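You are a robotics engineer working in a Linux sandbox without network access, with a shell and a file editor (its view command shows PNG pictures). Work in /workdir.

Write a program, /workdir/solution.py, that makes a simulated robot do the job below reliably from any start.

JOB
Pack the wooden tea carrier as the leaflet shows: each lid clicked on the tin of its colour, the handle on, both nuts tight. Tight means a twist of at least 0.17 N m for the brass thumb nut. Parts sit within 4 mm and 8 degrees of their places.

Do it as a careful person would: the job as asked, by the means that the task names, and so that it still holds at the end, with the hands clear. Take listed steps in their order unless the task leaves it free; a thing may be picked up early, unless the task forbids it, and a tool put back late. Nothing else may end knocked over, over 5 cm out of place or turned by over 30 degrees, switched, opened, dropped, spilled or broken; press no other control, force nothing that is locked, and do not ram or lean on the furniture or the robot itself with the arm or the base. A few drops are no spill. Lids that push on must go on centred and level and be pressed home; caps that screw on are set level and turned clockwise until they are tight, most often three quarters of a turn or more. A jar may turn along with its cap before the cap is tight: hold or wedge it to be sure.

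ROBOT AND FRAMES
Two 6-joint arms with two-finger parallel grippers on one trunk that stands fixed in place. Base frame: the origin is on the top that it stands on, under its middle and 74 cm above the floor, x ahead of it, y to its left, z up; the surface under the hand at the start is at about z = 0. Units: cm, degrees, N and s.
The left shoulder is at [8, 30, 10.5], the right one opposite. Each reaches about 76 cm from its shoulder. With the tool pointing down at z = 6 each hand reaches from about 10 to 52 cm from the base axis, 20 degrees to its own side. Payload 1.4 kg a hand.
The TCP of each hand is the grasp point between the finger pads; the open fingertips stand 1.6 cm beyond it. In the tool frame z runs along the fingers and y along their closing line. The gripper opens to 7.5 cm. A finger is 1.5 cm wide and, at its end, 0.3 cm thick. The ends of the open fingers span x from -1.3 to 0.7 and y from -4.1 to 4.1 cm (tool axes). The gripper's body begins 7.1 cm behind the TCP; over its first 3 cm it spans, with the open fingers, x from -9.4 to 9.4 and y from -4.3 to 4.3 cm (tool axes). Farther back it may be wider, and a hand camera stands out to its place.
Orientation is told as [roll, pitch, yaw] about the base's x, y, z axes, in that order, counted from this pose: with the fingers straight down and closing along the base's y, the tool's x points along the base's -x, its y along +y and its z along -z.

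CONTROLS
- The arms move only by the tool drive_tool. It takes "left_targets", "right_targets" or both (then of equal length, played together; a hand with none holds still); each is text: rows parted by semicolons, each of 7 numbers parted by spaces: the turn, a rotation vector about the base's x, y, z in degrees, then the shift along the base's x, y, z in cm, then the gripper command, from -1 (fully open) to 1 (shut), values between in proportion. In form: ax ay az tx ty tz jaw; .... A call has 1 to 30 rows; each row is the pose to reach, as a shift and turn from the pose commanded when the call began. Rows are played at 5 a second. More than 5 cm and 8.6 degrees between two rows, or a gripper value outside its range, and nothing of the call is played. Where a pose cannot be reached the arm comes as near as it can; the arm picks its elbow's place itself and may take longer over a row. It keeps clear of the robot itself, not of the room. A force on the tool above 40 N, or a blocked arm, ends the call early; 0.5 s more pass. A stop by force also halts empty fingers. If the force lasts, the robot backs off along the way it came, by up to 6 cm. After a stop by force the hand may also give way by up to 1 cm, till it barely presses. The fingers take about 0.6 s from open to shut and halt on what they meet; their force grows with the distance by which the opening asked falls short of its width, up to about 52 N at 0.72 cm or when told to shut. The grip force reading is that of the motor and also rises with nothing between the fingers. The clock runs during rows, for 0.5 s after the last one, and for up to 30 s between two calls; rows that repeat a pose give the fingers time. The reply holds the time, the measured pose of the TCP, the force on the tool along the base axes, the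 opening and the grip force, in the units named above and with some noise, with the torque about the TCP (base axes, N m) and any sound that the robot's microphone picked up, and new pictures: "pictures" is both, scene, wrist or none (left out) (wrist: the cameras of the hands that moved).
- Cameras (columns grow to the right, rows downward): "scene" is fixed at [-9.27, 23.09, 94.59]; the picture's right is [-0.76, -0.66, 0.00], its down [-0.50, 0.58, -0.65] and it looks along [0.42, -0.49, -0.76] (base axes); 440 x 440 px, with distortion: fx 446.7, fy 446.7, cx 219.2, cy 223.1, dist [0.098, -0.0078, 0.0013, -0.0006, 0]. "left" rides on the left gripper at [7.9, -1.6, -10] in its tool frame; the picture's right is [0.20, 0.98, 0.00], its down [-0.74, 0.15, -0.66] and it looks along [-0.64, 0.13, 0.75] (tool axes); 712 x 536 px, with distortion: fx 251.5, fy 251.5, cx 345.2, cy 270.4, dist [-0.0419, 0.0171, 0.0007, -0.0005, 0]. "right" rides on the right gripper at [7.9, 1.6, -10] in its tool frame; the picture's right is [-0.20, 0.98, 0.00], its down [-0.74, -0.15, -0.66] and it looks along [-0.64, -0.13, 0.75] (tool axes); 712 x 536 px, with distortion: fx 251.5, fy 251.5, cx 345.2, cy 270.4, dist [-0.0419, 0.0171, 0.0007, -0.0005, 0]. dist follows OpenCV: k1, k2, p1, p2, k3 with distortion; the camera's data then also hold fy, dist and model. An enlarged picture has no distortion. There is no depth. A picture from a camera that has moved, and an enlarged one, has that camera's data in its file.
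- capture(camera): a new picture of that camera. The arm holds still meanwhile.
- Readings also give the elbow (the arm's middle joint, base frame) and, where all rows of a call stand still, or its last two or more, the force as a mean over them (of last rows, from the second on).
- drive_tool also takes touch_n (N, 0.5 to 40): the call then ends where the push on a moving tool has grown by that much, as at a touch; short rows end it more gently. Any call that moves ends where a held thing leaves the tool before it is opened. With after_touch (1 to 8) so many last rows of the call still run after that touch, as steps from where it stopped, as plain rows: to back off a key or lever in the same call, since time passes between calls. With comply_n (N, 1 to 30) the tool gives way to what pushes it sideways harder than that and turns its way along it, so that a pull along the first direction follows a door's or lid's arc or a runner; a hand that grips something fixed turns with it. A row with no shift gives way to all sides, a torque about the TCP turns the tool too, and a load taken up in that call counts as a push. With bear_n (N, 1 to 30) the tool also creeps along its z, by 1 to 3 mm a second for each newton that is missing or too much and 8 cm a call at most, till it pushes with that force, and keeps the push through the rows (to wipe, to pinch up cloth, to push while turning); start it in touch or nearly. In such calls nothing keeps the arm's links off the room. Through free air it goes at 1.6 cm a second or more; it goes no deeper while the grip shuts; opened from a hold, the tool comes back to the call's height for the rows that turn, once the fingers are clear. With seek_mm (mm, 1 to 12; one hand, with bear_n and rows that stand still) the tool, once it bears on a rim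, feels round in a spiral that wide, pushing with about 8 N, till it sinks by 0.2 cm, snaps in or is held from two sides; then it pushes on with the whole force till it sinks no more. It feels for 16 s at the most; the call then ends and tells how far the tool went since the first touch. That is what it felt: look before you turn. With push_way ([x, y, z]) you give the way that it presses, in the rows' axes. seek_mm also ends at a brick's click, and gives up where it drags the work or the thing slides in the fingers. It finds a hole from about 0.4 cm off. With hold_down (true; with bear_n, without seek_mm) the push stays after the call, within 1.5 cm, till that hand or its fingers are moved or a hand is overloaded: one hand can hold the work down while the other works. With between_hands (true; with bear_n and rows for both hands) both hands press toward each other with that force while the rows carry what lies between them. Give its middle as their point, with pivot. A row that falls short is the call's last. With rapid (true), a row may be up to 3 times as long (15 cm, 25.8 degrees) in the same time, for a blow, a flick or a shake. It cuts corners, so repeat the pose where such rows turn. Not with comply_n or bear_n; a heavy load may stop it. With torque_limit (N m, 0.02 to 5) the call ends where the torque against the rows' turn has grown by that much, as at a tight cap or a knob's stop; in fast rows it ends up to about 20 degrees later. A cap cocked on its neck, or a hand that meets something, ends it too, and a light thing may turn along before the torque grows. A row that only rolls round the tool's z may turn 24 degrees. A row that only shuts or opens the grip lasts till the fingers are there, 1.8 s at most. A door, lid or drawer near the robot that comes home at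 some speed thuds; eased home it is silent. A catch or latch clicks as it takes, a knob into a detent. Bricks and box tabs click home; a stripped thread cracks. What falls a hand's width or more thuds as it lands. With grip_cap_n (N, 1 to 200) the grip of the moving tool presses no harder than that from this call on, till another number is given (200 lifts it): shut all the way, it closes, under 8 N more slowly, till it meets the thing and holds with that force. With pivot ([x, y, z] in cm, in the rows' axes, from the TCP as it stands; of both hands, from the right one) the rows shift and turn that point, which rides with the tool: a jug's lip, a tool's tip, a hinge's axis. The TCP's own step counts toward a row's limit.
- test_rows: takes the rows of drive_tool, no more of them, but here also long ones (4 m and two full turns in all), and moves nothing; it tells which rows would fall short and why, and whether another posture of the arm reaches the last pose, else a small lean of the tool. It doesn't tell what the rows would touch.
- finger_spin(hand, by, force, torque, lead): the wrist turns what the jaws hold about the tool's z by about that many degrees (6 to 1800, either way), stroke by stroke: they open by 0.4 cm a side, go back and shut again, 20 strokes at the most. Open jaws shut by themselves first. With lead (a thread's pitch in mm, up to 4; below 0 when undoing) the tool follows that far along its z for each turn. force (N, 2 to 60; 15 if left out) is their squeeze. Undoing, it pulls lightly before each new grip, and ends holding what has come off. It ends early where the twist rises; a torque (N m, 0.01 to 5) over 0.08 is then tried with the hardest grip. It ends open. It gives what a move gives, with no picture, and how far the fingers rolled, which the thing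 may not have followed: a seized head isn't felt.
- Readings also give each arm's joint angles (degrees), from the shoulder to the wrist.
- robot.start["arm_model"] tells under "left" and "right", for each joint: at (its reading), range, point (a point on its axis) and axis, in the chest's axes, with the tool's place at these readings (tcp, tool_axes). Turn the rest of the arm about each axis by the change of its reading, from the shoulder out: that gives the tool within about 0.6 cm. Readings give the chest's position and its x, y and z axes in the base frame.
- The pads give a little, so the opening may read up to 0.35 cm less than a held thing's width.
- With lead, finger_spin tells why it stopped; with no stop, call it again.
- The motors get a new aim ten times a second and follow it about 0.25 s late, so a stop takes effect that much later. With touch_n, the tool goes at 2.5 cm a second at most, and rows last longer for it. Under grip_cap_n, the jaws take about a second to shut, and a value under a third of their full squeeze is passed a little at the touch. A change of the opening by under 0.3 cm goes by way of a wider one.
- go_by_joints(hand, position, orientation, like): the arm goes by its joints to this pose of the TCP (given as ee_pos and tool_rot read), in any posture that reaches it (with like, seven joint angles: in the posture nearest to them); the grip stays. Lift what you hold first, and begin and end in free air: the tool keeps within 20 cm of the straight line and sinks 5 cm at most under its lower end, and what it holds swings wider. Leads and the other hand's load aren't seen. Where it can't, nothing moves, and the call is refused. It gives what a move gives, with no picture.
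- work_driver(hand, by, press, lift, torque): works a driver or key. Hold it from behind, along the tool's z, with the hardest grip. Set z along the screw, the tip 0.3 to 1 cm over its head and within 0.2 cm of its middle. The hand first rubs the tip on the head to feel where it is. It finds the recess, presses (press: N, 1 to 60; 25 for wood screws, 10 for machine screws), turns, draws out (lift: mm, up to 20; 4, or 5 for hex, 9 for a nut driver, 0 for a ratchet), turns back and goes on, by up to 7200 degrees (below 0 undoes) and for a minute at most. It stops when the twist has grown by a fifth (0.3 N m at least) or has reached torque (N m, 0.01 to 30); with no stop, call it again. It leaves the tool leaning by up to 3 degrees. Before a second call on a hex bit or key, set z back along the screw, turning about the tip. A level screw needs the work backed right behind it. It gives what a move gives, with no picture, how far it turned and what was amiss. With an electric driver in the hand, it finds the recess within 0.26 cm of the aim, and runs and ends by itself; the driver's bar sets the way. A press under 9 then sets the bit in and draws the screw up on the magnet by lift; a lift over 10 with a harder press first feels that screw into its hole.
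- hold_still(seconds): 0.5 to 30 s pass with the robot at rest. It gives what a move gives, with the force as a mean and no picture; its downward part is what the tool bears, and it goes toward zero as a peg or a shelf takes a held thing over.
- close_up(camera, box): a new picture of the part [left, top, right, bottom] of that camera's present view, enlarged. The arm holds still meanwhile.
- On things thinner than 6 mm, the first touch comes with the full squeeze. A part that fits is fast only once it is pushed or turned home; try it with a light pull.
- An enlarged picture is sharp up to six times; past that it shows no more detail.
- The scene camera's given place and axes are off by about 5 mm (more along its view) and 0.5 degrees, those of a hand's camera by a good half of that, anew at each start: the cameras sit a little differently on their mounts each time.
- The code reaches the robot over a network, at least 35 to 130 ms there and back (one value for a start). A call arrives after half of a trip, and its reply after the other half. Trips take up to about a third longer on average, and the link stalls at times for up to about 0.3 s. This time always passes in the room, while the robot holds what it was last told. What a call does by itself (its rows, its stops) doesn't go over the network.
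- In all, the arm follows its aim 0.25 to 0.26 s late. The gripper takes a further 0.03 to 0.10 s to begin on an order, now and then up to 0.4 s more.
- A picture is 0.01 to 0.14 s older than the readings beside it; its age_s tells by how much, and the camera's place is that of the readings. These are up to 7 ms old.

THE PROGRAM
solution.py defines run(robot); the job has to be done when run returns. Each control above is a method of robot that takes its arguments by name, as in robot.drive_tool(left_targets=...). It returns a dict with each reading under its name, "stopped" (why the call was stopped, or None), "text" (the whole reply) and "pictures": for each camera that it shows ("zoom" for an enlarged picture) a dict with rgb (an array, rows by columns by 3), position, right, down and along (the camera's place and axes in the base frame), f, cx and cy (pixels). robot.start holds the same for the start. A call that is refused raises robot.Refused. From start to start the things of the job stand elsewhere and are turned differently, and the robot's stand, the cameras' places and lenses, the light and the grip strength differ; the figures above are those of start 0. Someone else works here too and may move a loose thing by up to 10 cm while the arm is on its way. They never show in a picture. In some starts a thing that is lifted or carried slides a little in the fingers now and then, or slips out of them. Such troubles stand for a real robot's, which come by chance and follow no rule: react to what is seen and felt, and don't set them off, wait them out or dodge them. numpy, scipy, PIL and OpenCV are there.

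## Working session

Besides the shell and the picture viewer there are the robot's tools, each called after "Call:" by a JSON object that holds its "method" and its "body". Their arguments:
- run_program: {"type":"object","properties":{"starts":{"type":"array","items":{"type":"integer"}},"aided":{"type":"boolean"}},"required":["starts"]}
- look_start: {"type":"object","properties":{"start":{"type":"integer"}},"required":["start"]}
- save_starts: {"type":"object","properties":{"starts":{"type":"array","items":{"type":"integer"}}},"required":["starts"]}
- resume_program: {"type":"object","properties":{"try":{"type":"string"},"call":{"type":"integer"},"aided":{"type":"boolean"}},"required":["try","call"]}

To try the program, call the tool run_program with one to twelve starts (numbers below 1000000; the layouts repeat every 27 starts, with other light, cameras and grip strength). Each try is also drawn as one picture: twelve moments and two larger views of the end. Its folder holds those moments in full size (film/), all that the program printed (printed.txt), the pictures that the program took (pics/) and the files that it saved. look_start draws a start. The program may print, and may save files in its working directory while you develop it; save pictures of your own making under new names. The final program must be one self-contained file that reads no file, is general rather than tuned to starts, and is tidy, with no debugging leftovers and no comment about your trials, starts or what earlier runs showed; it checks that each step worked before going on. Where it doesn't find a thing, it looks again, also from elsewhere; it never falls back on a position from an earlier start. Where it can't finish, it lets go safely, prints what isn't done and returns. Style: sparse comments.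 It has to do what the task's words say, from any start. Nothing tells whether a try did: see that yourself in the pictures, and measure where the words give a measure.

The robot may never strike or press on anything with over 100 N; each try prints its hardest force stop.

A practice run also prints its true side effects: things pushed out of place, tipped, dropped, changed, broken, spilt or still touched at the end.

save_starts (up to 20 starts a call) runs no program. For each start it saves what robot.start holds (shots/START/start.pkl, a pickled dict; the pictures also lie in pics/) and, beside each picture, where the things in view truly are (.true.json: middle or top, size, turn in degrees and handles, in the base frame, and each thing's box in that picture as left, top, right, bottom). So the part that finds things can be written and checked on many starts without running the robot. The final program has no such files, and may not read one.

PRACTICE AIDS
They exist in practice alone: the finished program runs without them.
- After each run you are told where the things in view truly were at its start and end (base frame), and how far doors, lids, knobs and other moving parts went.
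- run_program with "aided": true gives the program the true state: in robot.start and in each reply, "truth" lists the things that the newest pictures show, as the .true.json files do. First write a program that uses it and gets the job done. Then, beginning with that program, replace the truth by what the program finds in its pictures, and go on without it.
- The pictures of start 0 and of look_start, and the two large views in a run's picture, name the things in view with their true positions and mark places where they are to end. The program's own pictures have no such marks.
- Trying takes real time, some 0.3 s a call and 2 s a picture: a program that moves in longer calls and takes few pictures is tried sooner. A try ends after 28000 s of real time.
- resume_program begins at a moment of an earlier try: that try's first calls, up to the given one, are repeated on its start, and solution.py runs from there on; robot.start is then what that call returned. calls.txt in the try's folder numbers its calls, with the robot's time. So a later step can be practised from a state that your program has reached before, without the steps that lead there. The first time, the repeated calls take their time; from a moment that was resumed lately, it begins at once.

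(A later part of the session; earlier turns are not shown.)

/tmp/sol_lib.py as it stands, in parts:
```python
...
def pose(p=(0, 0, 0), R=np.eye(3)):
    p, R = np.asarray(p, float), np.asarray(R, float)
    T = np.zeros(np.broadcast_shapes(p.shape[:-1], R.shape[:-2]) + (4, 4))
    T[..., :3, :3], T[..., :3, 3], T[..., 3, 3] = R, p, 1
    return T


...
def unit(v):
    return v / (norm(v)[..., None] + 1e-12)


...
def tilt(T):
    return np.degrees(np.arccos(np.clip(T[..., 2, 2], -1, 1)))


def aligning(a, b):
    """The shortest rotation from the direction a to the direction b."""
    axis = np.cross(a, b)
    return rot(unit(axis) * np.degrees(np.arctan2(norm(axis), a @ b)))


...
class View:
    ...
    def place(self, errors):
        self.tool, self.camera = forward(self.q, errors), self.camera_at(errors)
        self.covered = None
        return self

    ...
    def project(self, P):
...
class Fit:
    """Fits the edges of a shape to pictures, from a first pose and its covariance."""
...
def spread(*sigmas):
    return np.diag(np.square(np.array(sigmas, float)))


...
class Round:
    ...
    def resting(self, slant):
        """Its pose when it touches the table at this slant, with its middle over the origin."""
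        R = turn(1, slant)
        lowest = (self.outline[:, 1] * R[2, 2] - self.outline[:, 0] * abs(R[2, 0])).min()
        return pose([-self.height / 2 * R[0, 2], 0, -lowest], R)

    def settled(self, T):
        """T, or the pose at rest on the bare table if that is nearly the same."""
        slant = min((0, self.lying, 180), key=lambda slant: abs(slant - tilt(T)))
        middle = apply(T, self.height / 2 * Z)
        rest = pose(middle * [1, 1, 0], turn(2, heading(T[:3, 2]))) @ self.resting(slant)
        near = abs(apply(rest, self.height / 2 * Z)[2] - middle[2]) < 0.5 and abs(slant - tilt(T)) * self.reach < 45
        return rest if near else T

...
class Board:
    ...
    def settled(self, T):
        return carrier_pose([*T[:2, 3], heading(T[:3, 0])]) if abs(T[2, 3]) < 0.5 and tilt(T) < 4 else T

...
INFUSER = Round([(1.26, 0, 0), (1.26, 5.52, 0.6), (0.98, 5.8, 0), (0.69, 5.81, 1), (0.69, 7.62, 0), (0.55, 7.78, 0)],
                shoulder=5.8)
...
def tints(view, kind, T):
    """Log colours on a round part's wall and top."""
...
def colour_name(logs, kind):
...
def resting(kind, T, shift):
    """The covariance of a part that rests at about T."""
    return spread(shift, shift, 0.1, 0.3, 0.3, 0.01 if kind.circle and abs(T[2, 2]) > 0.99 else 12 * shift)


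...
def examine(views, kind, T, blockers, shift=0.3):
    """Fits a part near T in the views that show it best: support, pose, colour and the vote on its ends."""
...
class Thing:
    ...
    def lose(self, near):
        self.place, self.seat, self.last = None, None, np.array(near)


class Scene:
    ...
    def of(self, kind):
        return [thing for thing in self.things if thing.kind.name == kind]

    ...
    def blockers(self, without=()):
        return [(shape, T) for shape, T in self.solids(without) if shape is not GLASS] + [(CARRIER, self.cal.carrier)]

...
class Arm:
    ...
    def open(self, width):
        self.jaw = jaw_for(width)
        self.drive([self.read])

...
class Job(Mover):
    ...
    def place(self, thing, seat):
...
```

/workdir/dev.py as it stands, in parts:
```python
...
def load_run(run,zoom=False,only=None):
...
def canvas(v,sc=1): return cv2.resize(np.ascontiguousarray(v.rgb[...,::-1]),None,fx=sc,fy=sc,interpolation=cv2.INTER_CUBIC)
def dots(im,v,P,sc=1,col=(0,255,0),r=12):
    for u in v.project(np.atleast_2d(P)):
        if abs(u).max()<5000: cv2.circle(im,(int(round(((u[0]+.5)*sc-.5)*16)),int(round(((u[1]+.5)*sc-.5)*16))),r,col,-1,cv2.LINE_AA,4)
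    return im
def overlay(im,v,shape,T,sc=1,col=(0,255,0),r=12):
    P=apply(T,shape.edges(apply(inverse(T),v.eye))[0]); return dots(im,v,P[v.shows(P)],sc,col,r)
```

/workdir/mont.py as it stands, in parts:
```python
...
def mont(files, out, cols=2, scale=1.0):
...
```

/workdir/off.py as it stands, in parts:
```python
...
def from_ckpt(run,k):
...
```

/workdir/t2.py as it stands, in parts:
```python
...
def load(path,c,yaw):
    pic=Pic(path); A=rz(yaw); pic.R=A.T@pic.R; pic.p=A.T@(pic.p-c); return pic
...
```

View /workdir/v/a.png

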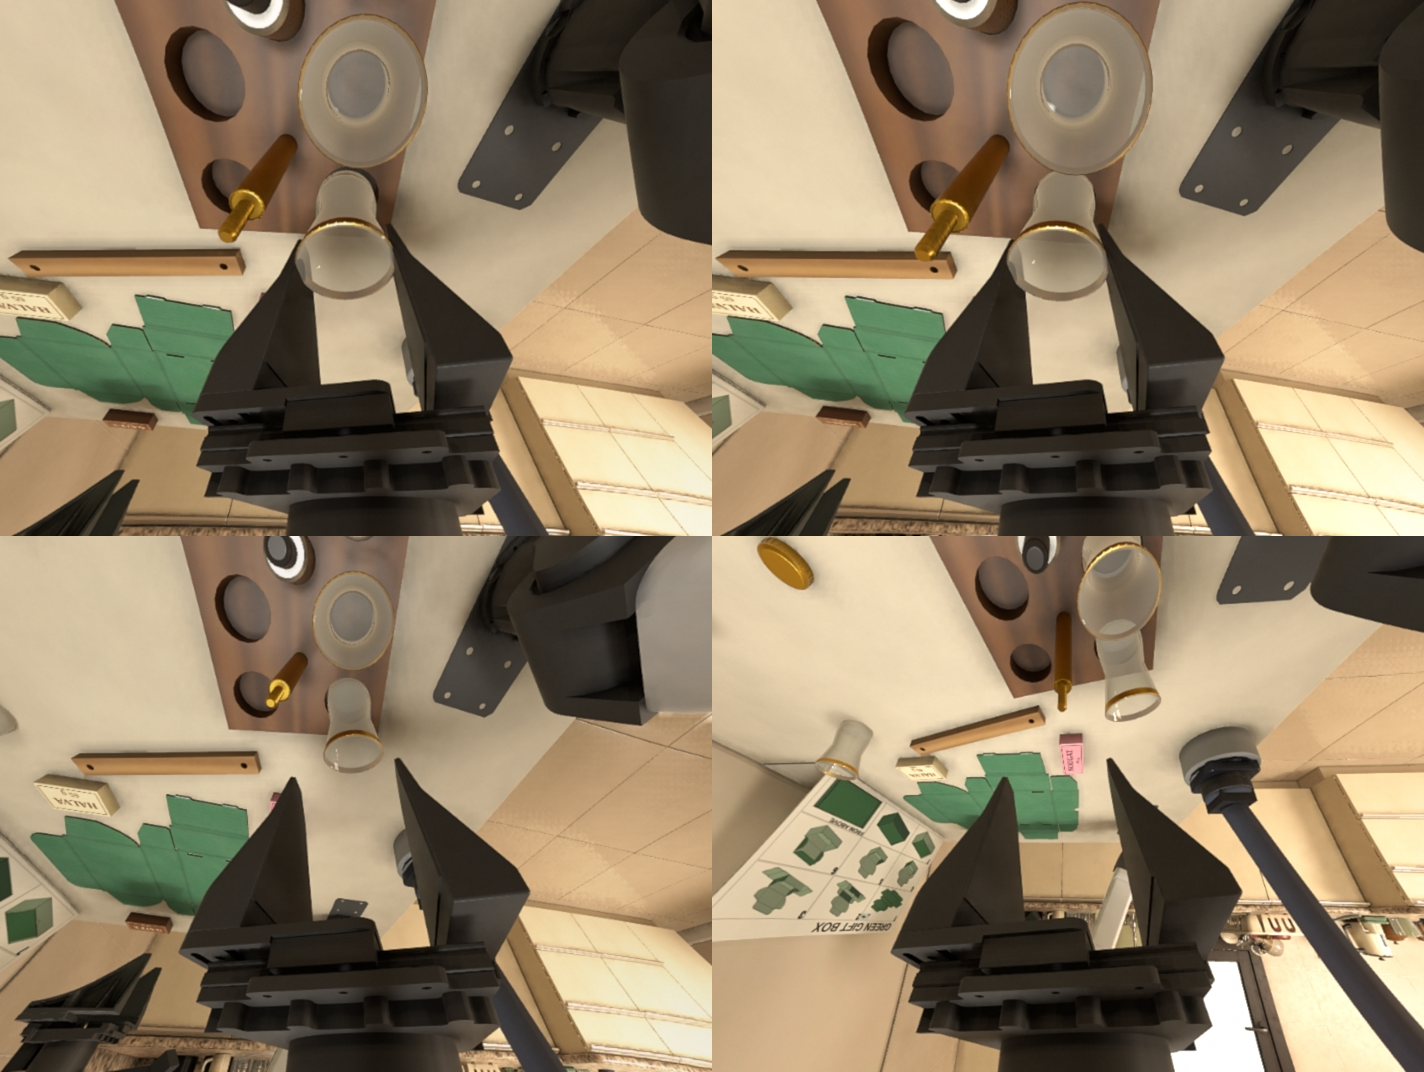

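```bash
cd /workdir && cat > ins.py <<'E'
import re,glob,sys,numpy as np
for f in sorted(sum((glob.glob(f'runs/{p}_*/notes.txt') for p in sys.argv[1:]),[])):
    name=None; seq=[]
    for l in open(f):
        if l.startswith('put '): name=l.split(' cost')[0][4:]; q=l.split('q [')[1].split(']')[0]
        if l.startswith('   lower'):
            v=[float(x) for x in re.findall(r'-?\d+\.\d*',l)]; seq.append(v)
        if l.startswith('   inserted') or 'seated' in l:
            if seq and ('glass' in name or 'tin' in name or 'infuser' in name) and 'inserted' in l:
                hs=[v for v in seq if v[6]>4.5 and v[3]>0.4]
                if hs or len(seq)>4: print(f[5:17],name,q,'|',' '.join('%.2f(%.2f,%.2f)F%.0f'%(v[3],v[1],v[2],v[6]) for v in seq),l.strip()[8:])
            seq=[]
E
python3 ins.py 021 022 023 027 028 | cut -c1-250
```

```text
021_start14/ infuser  36.  -5. 124.  59.  89.  -1. | 1.58(-0.04,0.00)F8 1.21(0.23,0.16)F14 0.28(0.39,0.18)F1 0.02(0.41,0.16)F0  [0.33 0.02 0.16] 4.7
023_start60/ glass  39.   4. 111.  68.  89. -35. | 1.44(-0.08,-0.06)F0 1.02(-0.07,-0.06)F5 0.47(-0.29,0.07)F0 0.15(-0.15,0.04)F1  [ 0.01 -0.12  0.29] 1.6
028_start96/ glass -38. -30. 136.  71.  92.  85. | 1.55(-0.06,0.08)F1 1.08(0.02,0.13)F1 0.71(0.68,0.49)F8  [0.24 0.1  1.03] 4.5
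028_start96/ glass -38. -30. 136.  71.  92.  85. | 1.53(-0.00,0.07)F-0 1.02(0.09,0.08)F4 0.71(0.69,0.51)F7  [-0.63 -1.34 -0.43] 11.6
028_start97/ glass  59. -21. 131.  67.  90. -57. | 1.46(0.04,0.04)F0 1.04(0.09,0.05)F9 1.55(-0.03,-0.12)F0 1.09(-0.00,-0.04)F5 0.73(0.26,0.29)F10  [0.22 0.23 0.87] 1.1
028_start99/ glass  -3.  12. 102.  69.  89.  13. | 1.58(-0.04,-0.08)F-1 1.12(-0.01,-0.04)F0 1.50(-0.18,0.04)F-0 0.95(-0.13,-0.01)F0 0.43(-0.12,-0.01)F0 0.13(-0.14,-0.06)F1  [-0.21  0.06  0.24] 0.2
```

```bash
cd /workdir && grep -n -B48 -A6 "MISHAP the glass has swung" runs/028_start96/notes.txt | grep -vE "peak|  end |near" | cut -c1-170; grep -h "^   lower" runs/027*/notes.txt runs/028*/notes.txt | wc -l
```

```text
254-   inserted [-0.08 -0.11  0.19] 0.6
255-   carrier #27 0.88 659 [-0.07 -0.03 -0.03 -0.04  0.13 -0.04] [0.02 0.01 0.03 0.1  0.12 0.1 ]
256-   seated #27 0.86 110 [ 0.07  0.01  0.14 -0.01  0.17 -0.  ]
257-CHECKPOINT 2 call 88 done 2
258-fetch glass picks [0.   0.   0.01 0.02 0.02 0.03 0.03 0.03 0.02 0.36 0.52] puts [0.78 1.03 1.49 2.1  3.32 4.13 4.8  5.98 7.32 1.35 2.09] 0 0.0
259-pick glass [ 36.83 -25.5 ] cost 0.0 q [ 8. 19. 94. 63. 90.  2.] [ 8. 20. 71. 85. 90.  2.]
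260-   cross gap 3.0
261-   locate #28 glass 0.65 [-0.   -0.09  0.    0.    0.   -0.  ] vote 0
264-   locate #29 glass 0.67 [ 0.05 -0.02  0.    0.    0.   -0.  ] vote 0
266-      settle [ 0.05 -0.06 -0.4 ] 0.2
267-      settle [-0.03  0.   -0.03] 0.2
268-   shut 4.52 16.2 [ 0.03  0.03 -0.02 -0.12 -0.16 -0.08]
269-put glass cost 0.78 q [-39. -30. 136.  70.  91.  84.] [-39. -32. 117.  87.  91.  84.]
270-   cross gap 2.04
271-   grip #30 0.9 121 [ 0.05  0.06 -0.01 -0.37  0.64  0.  ]
272-   carrier #30 0.94 547 [ 0.08  0.03 -0.04  0.15 -0.01 -0.13] [0.01 0.02 0.03 0.13 0.11 0.06]
273-put glass cost 0.78 q [-38. -30. 136.  71.  92.  85.] [-38. -32. 117.  87.  92.  85.]
274-   grip #31 0.87 116 [-0.01 -0.02  0.02  0.08  0.06  0.  ]
275-   carrier #31 0.98 419 [ 0.03  0.04 -0.01  0.18 -0.06  0.1 ] [0.01 0.01 0.02 0.1  0.1  0.05]
276-      settle [ 0.07  0.04 -0.99] 0.3
277-      settle [-0.08  0.02 -0.08] 0.4
278-      settle [ 0.05 -0.06  0.14] 0.3
279-      settle [0.01 0.06 0.05] 0.4
280-      settle [-0.   -0.04 -0.05] 0.4
281-   lower 1.48 [-0.06  0.08  1.55] [-0.6  0.4  1.1]
282-   lower 0.93 [0.02 0.13 1.08] [0.3 1.7 1.1]
283-   lower 0.38 [0.68 0.49 0.71] [ 1.4 -0.6  7.6]
284-   grip #32 0.63 65 [-0.65 -0.17  0.49  0.27 -2.88  0.  ]
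285-   regrip 0.74 75 [-0.7  -0.17 -0.29  0.98 -6.15 -0.05]
286-   carrier #32 0.93 404 [-0.07 -0.08 -0.08 -0.16  0.19  0.11] [0.01 0.01 0.01 0.07 0.09 0.05]
287-   inserted [0.24 0.1  1.03] 4.5
288-   grip #33 0.8 109 [-0.27 -0.23  0.1   1.68 -1.32 -0.  ]
289-   carrier #33 0.98 407 [-0.02  0.05  0.    0.11  0.02  0.08] [0.01 0.01 0.02 0.09 0.09 0.05]
290-      settle [ 0.74  0.42 -0.2 ] 7.6
291-      settle [ 0.17  0.14 -0.05] 0.7
292-      settle [-0.04 -0.01 -0.04] 0.6
293-   lower 1.47 [-0.    0.07  1.53] [ 0.7 -1.  -0.1]
294-   lower 0.92 [0.09 0.08 1.02] [ 0.4 -1.1  3.5]
295-   lower 0.37 [0.69 0.51 0.71] [ 0.2 -0.1  7.4]
296-   grip #34 0.58 60 [-0.44 -0.16  0.36  0.66 -1.82 -0.  ]
297-   regrip 0.81 65 [ -2.53  -0.16   0.85  -0.01 -13.06   0.  ]
298-   carrier #34 0.92 457 [-0.03 -0.09 -0.07 -0.16  0.09  0.04] [0.01 0.01 0.01 0.08 0.09 0.05]
299-   inserted [-0.63 -1.34 -0.43] 11.6
300-   grip #35 0.78 70 [-0.13 -0.03  0.15  0.13 -0.15 -0.  ]
301-   carrier #35 0.94 440 [ 0.04  0.09  0.02  0.14 -0.09  0.04] [0.01 0.01 0.02 0.09 0.1  0.05]
302:MISHAP the glass has swung in the fingers
303-set down 0 [0. 0. 0.] 200 0.69
304-put glass cost 0.52 q [ 12.  28.  84.  76. 106. -59.] [ 12.  22.  73.  86. 106. -59.]
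305-   cross gap 2.0
306-   grip #36 0.67 85 [ 0.15 -0.03  0.04 -0.06  1.14 -0.  ]
307-   regrip 0.78 42 [-1.11  0.02 -0.06  0.14 -7.9  -0.01]
308-   carrier #36 0.93 360 [-0.17 -0.01  0.18 -0.1   0.43  0.09] [0.03 0.02 0.04 0.11 0.1  0.11]
759
```

```bash
cd /workdir && cat > t42.py <<'E'
from off import *
import sol_lib
run='runs/028_start100'
job=from_ckpt(run,2); sc=job.scene
L=pickle.load(open(run+'/log.pkl','rb')); idx=[e['call'] for e in L if 'right' in e['pictures']]; print(idx[-8:],len(idx))
n=[i for i,c in enumerate(idx) if 88<c<=98]; print(n)
L,V=load_run(run,only=set(n)); V=[v.place(sc.cal.errors) for v in V if v]
th=sc.of('infuser')[0]; false=th.place
ims=[]
for v in V:
    im=canvas(v,1); overlay(im,v,INFUSER,false,1,(0,0,255),8)
    dots(im,v,[[20.6,-52.2,1.3]],1,(0,255,0),30); ims.append(im)
mont(ims,'v/a.png',2,1)
E
python3 t42.py
```

```text
[74, 76, 82, 84, 93, 95, 97, 113] 33
[29, 30, 31]
```

View /workdir/v/a.png

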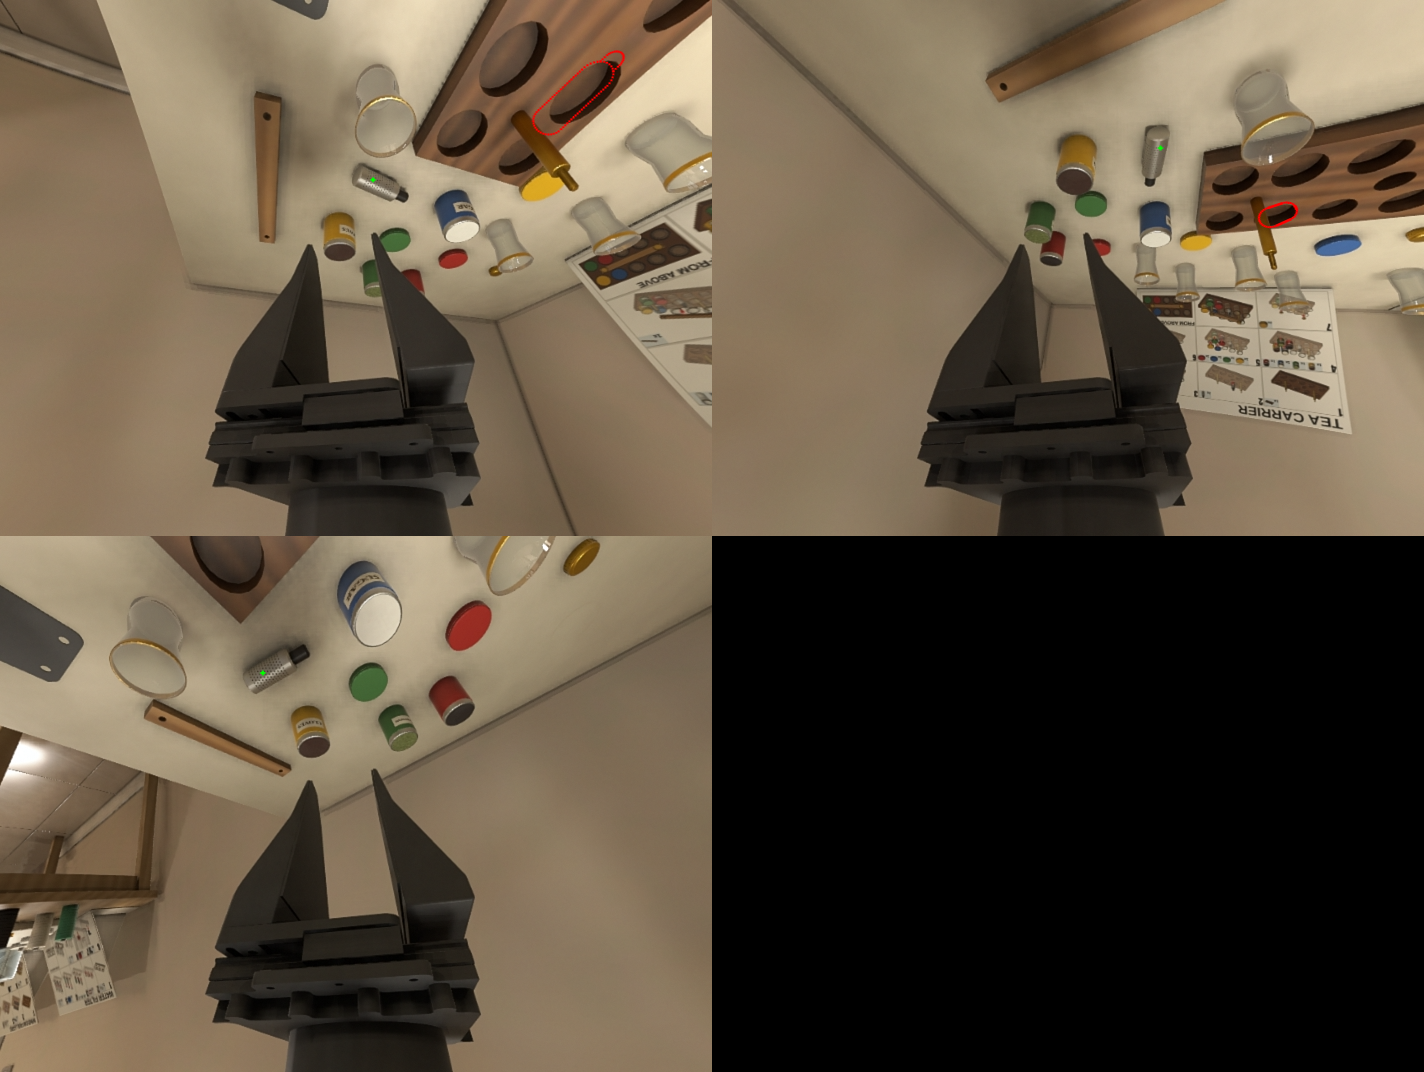

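```bash
cd /workdir && cat > t42.py <<'E'
from off import *
import sol_lib
run='runs/028_start100'
job=from_ckpt(run,2); sc=job.scene
n=[29,30,31]
L,V=load_run(run,only=set(n)); V=[v.place(sc.cal.errors) for v in V if v]
th=sc.of('infuser')[0]; false=th.place; th.lose([20,-52])
bl=sc.blockers()
axis=unit(np.array([0.98,-0.18,0.05])); T=pose(np.array([22.3,-52.97,1.14])-INFUSER.height/2*axis,aligning(Z,axis))
for S in (T,false):
    print(colour_name(np.concatenate([tints(v,th.kind,S) for v in V]),th.kind),[np.percentile(tints(v,th.kind,S).mean(1),25).round(2) for v in V if len(tints(v,th.kind,S))])
    f=Fit(V,INFUSER,S,spread(.4,.4,.4,6,6,6),0.6,bl); print(f.support,f.count,f.pose[:3,3],tilt(f.pose))
    print(examine(V,th.kind,INFUSER.settled(f.pose),bl))
    print([round(Fit([v],INFUSER,INFUSER.settled(f.pose),resting(th.kind,S,.3),0.5,bl).support,2) for v in V])
ims=[]
f=Fit(V,INFUSER,T,spread(.4,.4,.4,6,6,6),0.6,bl)
for v in V:
    im=canvas(v,4); overlay(im,v,INFUSER,f.pose,4,(0,0,255),14); u=(v.project(np.array([[22,-53,1.]]))[0]*4).astype(int); ims.append(im[u[1]-200:u[1]+200,u[0]-200:u[0]+200])
mont(ims,'v/a.png',3,1)
E
python3 t42.py; sed -n '/^class Fit/,$p' src/b_view.py
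```

```text
black [np.float32(-1.14), np.float32(-1.17), np.float32(-0.86)]
0.63882863340564 236 [ 18.353 -52.359   1.076] 89.05948925950715
(np.float64(0.7300288098053257), array([[  0.   ,   0.162,   0.987,  18.403],
       [ -0.   ,   0.987,  -0.162, -52.33 ],
       [ -1.   ,   0.   ,   0.   ,   1.26 ],
       [  0.   ,   0.   ,   0.   ,   1.   ]]), 'black', 0)
[np.float64(0.78), np.float64(0.66), np.float64(0.68)]
black [np.float32(-1.56)]
0.6521739130434783 60 [ 31.171 -38.987   5.005] 124.21900673419891
(np.float64(0.7230285437832608), array([[  0.084,  -0.803,   0.591,  31.212],
       [ -0.737,   0.349,   0.579, -39.017],
       [ -0.671,  -0.484,  -0.562,   5.005],
       [  0.   ,   0.   ,   0.   ,   1.   ]]), None, 0)
[np.float64(0.47), np.float64(0.97), 0.0]
class Fit:
    """Fits the edges of a shape to pictures, from a first pose and its covariance."""

    def __init__(self, views, shape, start, cov, reach, blockers=(), seed=None):
        self.pose = start if seed is None else seed
        prior = np.linalg.inv(cov)
        self.info = np.zeros((6, 6))
        while True:
            finest = True
            rows = []
            for view in views:
                scale = view.f / norm(self.pose[:3, 3] - view.eye)
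                least = 1.6 + view.f / 600
                finest &= reach * scale <= least
                rows.append(self.measure(view, shape, max(least, reach * scale), blockers))
            J, offset, weight, scale, found = (np.concatenate(r) for r in zip(*rows))
            self.expected = len(found)
            if found.sum() < 8:
                self.support, self.count = 0.0, 0
                break
            gap, step = difference(self.pose, start), np.zeros(6)
            for shrink in (1.0, 0.7, 0.5, 0.35, 0.35):
                miss = (offset - J @ step) / (shrink * scale)
                w = found * weight / (1 + miss ** 2) ** 2 / (0.5 * scale) ** 2 * min(1.0, 150 / found.sum())
                self.info = J.T @ (w[:, None] * J)
                step = np.linalg.solve(self.info + prior, J.T @ (w * offset) - prior @ gap)
            self.pose = nudged(self.pose, step)
            good = found & (abs(offset - J @ step) < 0.45 * scale)
            self.count, self.support = good.sum(), (good * weight).sum() / weight.sum()
            if finest and (reach < 0.02 or abs(J @ step).mean() < 0.15):
                break
            reach *= 0.62
        self.cov = np.linalg.inv(self.info + prior)
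        gap = difference(self.pose, start)
        self.surprise = np.sqrt(gap @ prior @ gap)

    def measure(self, view, shape, reach, blockers):
        P, tangent, sign, weight = shape.edges(apply(inverse(self.pose), view.eye))
        P, tangent = apply(self.pose, P), tangent @ self.pose[:3, :3].T
        keep = view.shows(P) & ~hidden(P, view.eye, blockers) if len(P) else []
        if np.sum(keep) == 0:
            return np.zeros((0, 6)), np.zeros(0), np.zeros(0), np.zeros(0), np.zeros(0, bool)
        P, tangent, sign, weight = P[keep], tangent[keep], sign[keep], weight[keep]
        offset, normal, contrast = view.find_edges(P, tangent, sign, reach)
        uv = view.project(P)
        G = np.stack([((view.project(P + 0.01 * e) - uv) * normal).sum(1) * 100 for e in (X, Y, Z)], 1)
        J = np.c_[G, np.radians(np.cross(P - self.pose[:3, 3], G))]
        return J, offset, weight, np.full(len(P), reach), contrast > 0.012


def hidden(P, eye, blockers):
    out = np.zeros(len(P), bool)
    for shape, T in blockers:
        back = inverse(T)
        out |= shape.hides(apply(back, P), apply(back, eye), 0.12)
    return out


def spread(*sigmas):
    return np.diag(np.square(np.array(sigmas, float)))


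def edge_set(parts):
    parts = [(P, np.broadcast_to(t, P.shape), np.full(len(P), s), np.full(len(P), w)) for P, t, s, w in parts]
    return tuple(np.concatenate(column) for column in zip(*parts))
```

View /workdir/v/a.png

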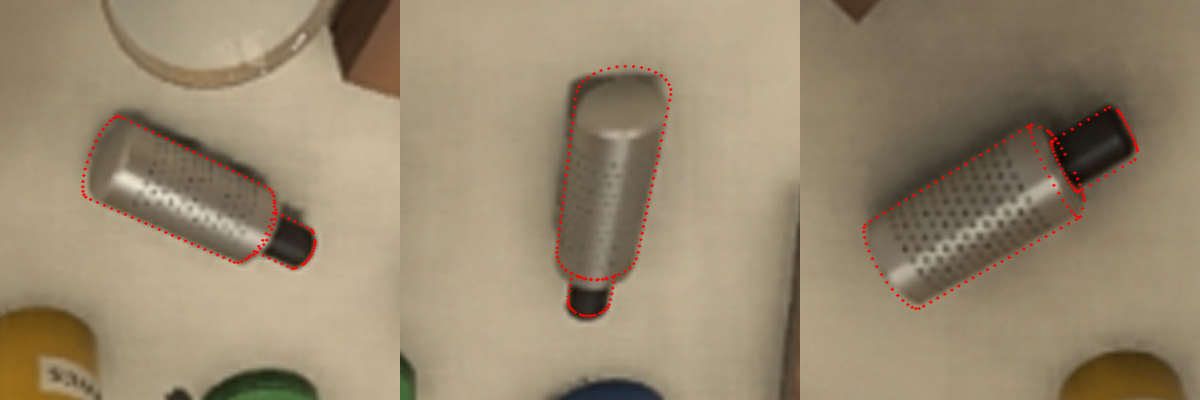

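```bash
cd /workdir && wc -l src/*.py && cat src/g_scene.py
```

```text
   223 src/a_kin.py
   203 src/b_view.py
   148 src/c_shapes.py
   132 src/d_cal.py
   282 src/e_find.py
   181 src/f_plan.py
   120 src/g_scene.py
   121 src/h_arm.py
   219 src/i_job.py
   419 src/j_job.py
  2048 total


# ---------------------------------------------------------------- what is where

class Thing:
    def __init__(self, kind, colour):
        self.kind, self.shape, self.colour = KINDS[kind], KINDS[kind].shape, colour
        self.name = f"{colour} {kind}" if kind in ("tin", "lid") else kind
        self.place, self.seat, self.last, self.done, self.mishaps = None, None, None, False, 0

    def fallen(self):
        return tilt(self.place) > 8

    def lose(self, near):
        self.place, self.seat, self.last = None, None, np.array(near)


class Scene:
    """The things of the job. A loose one has a place on the table, a packed one a seat in the carrier's frame."""

    def __init__(self):
        self.cal = Calibration()
        self.things = [Thing(kind, colour) for kind, colours in (
            ("tin", TIN_SEATS), ("lid", TIN_SEATS), ("glass", ["yellow"] * len(SEATS["glass"])),
            ("infuser", ["black"]), ("handle", [None]), ("nut", ["yellow"] * 2)) for colour in colours]
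        self.walls, self.clutter = [], []

    def of(self, kind):
        return [thing for thing in self.things if thing.kind.name == kind]

    def pose_of(self, thing):
        return thing.place if thing.seat is None else self.cal.carrier @ thing.seat

    def parts(self, without=()):
        return [(t.shape, self.pose_of(t)) for t in self.things if t not in without and self.pose_of(t) is not None]

    def solids(self, without=()):
        return self.parts(without) + posts(self.cal.carrier)

    def obstacles(self, without=()):
        return self.solids(without) + [(CARRIER, self.cal.carrier)] + FIXTURES + self.walls

    def blockers(self, without=()):
        return [(shape, T) for shape, T in self.solids(without) if shape is not GLASS] + [(CARRIER, self.cal.carrier)]

    def free_seats(self, thing):
        seats = [pose((*spot, thing.kind.level)) for spot in SEATS.get(thing.kind.name) or [TIN_SEATS[thing.colour]]]
        taken = [other.seat[:2, 3] for other in self.of(thing.kind.name) if other.seat is not None and other is not thing]
        return [seat for seat in seats if all(norm(seat[:2, 3] - spot) > 1 for spot in taken)]

    def loose(self):
        return [thing for thing in self.things if thing.seat is None and thing.place is not None]

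    def missing(self):
        return [thing for thing in self.things if self.pose_of(thing) is None]

    def taken(self):
        return self.solids() + [(CARRIER, self.cal.carrier)] + FIXTURES + self.walls[:1]

    def standing_spots(self, views, kind, area, count):
        if not kind.circle:
            return [carrier_pose(guess_board(views, BAR, light_wood, self.taken()))]
        P = ring_peaks(views, Grid(*area, 0.2), *kind.circle)
        P = P[gaps_to(P[:, None] + 0.6 * Z, self.taken()) > 0.7 * min(kind.shape.radius, 2)] if len(P) else P
        return [pose(p) for p in P[:count]]

    def vacant(self, shape, T):
        return gaps_to(apply(T, [[shape.height / 2 * Z]]), self.solids())[0] > 0.5

    def claim(self, things, support, T, colour):
        """Gives a place that was found to one of these things, if one fits."""
        thing = next((t for t in things if t.place is None and t.colour == colour), None)
        note("   cand", things[0].kind.name, T[:3, 3], round(tilt(T)), round(heading(T[:3, 2])), round(support, 2), colour)  #DBG
        if thing and support > 0.6 and self.vacant(thing.shape, T):
            thing.place = T
            for wall, _ in self.walls[1:2]:
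                wall.point[1] = min(wall.point[1], apply(T, thing.shape.skin())[:, 1].min() - 6)

    def search(self, views):
        """Gives places to the missing things that stand in the views."""
        for kind in KINDS.values():
            if things := [thing for thing in self.missing() if thing.kind is kind]:
                finds = [examine(views, kind, T, self.blockers())
                         for T in self.standing_spots(views, kind, TABLE, 2 * len(things) + 4)]
                for support, T, colour, _ in sorted(finds, key=lambda find: -find[0]):
                    self.claim(things, support, T, colour)

    def floor(self, grid):
        """The heights on which a falling part would land; what stands out counts as a little slimmer than it is."""
        P = apply(inverse(self.cal.carrier), grid.points)
        pocket = np.min([norm(P[..., :2] - (x, y)) - r for x, y, r in CARRIER.pockets], 0) < 0.4
        heights = (CARRIER.distance(P + Z) < -0.3) * np.where(pocket, POCKET_FLOOR, DECK)
        for shape, T in self.solids():
            near = norm(grid.points[..., :2] - T[:2, 3]) < shape.reach
            for z in np.arange(0.6, T[2, 3] + shape.reach, 0.3):
                inside = shape.distance(apply(inverse(T), grid.points[near] + z * Z)) < -0.4
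                heights[near] = np.maximum(heights[near], inside * (z + 0.55))
        return heights

    def search_fallen(self, views, thing, area):
        """Gives a place to a thing that may stand, lie, lean on something or be upside down."""
        kind, shape, blockers = thing.kind, thing.shape, self.blockers()
        starts = self.standing_spots(views, kind, area, 3)
        if kind.circle:
            grid = Grid(*area, 0.35)
            peaks = Outlines(views, shape).peaks(grid, self.floor(grid))
            starts = (S for T in itertools.chain(starts, peaks) if self.vacant(shape, T) for S in (T, shape.reversed(T))
                      if colour_name(np.concatenate([tints(view, kind, S) for view in views]), kind) == thing.colour)
        fits = [Fit(views, shape, T, spread(.4, .4, .4, 6, 6, 6), 0.6, blockers) for T in itertools.islice(starts, 14)]
        for fit in sorted(fits, key=lambda fit: -fit.support):
            if thing.place is None and fit.support > 0.45:
                support, T, colour, vote = examine(views, kind, shape.settled(fit.pose), blockers)
                note("   joint", round(fit.support, 2), fit.pose[:3, 3], round(tilt(fit.pose)), "vote", round(vote, 2))  #DBG
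                self.claim([thing], support, shape.reversed(T) if vote < 0 else T, colour)

    def bound(self, views):
        """Takes the room as free only a little beyond the things, and notes what else lies on the table."""
        right = min(T[1, 3] for _, T in self.solids())
        self.walls[1:] = [(Wall((0, right - 9.5, 0), Y), pose())]
        self.clutter = [(Clutter(views, self.solids() + [(CARRIER, self.cal.carrier)]), pose())]
```

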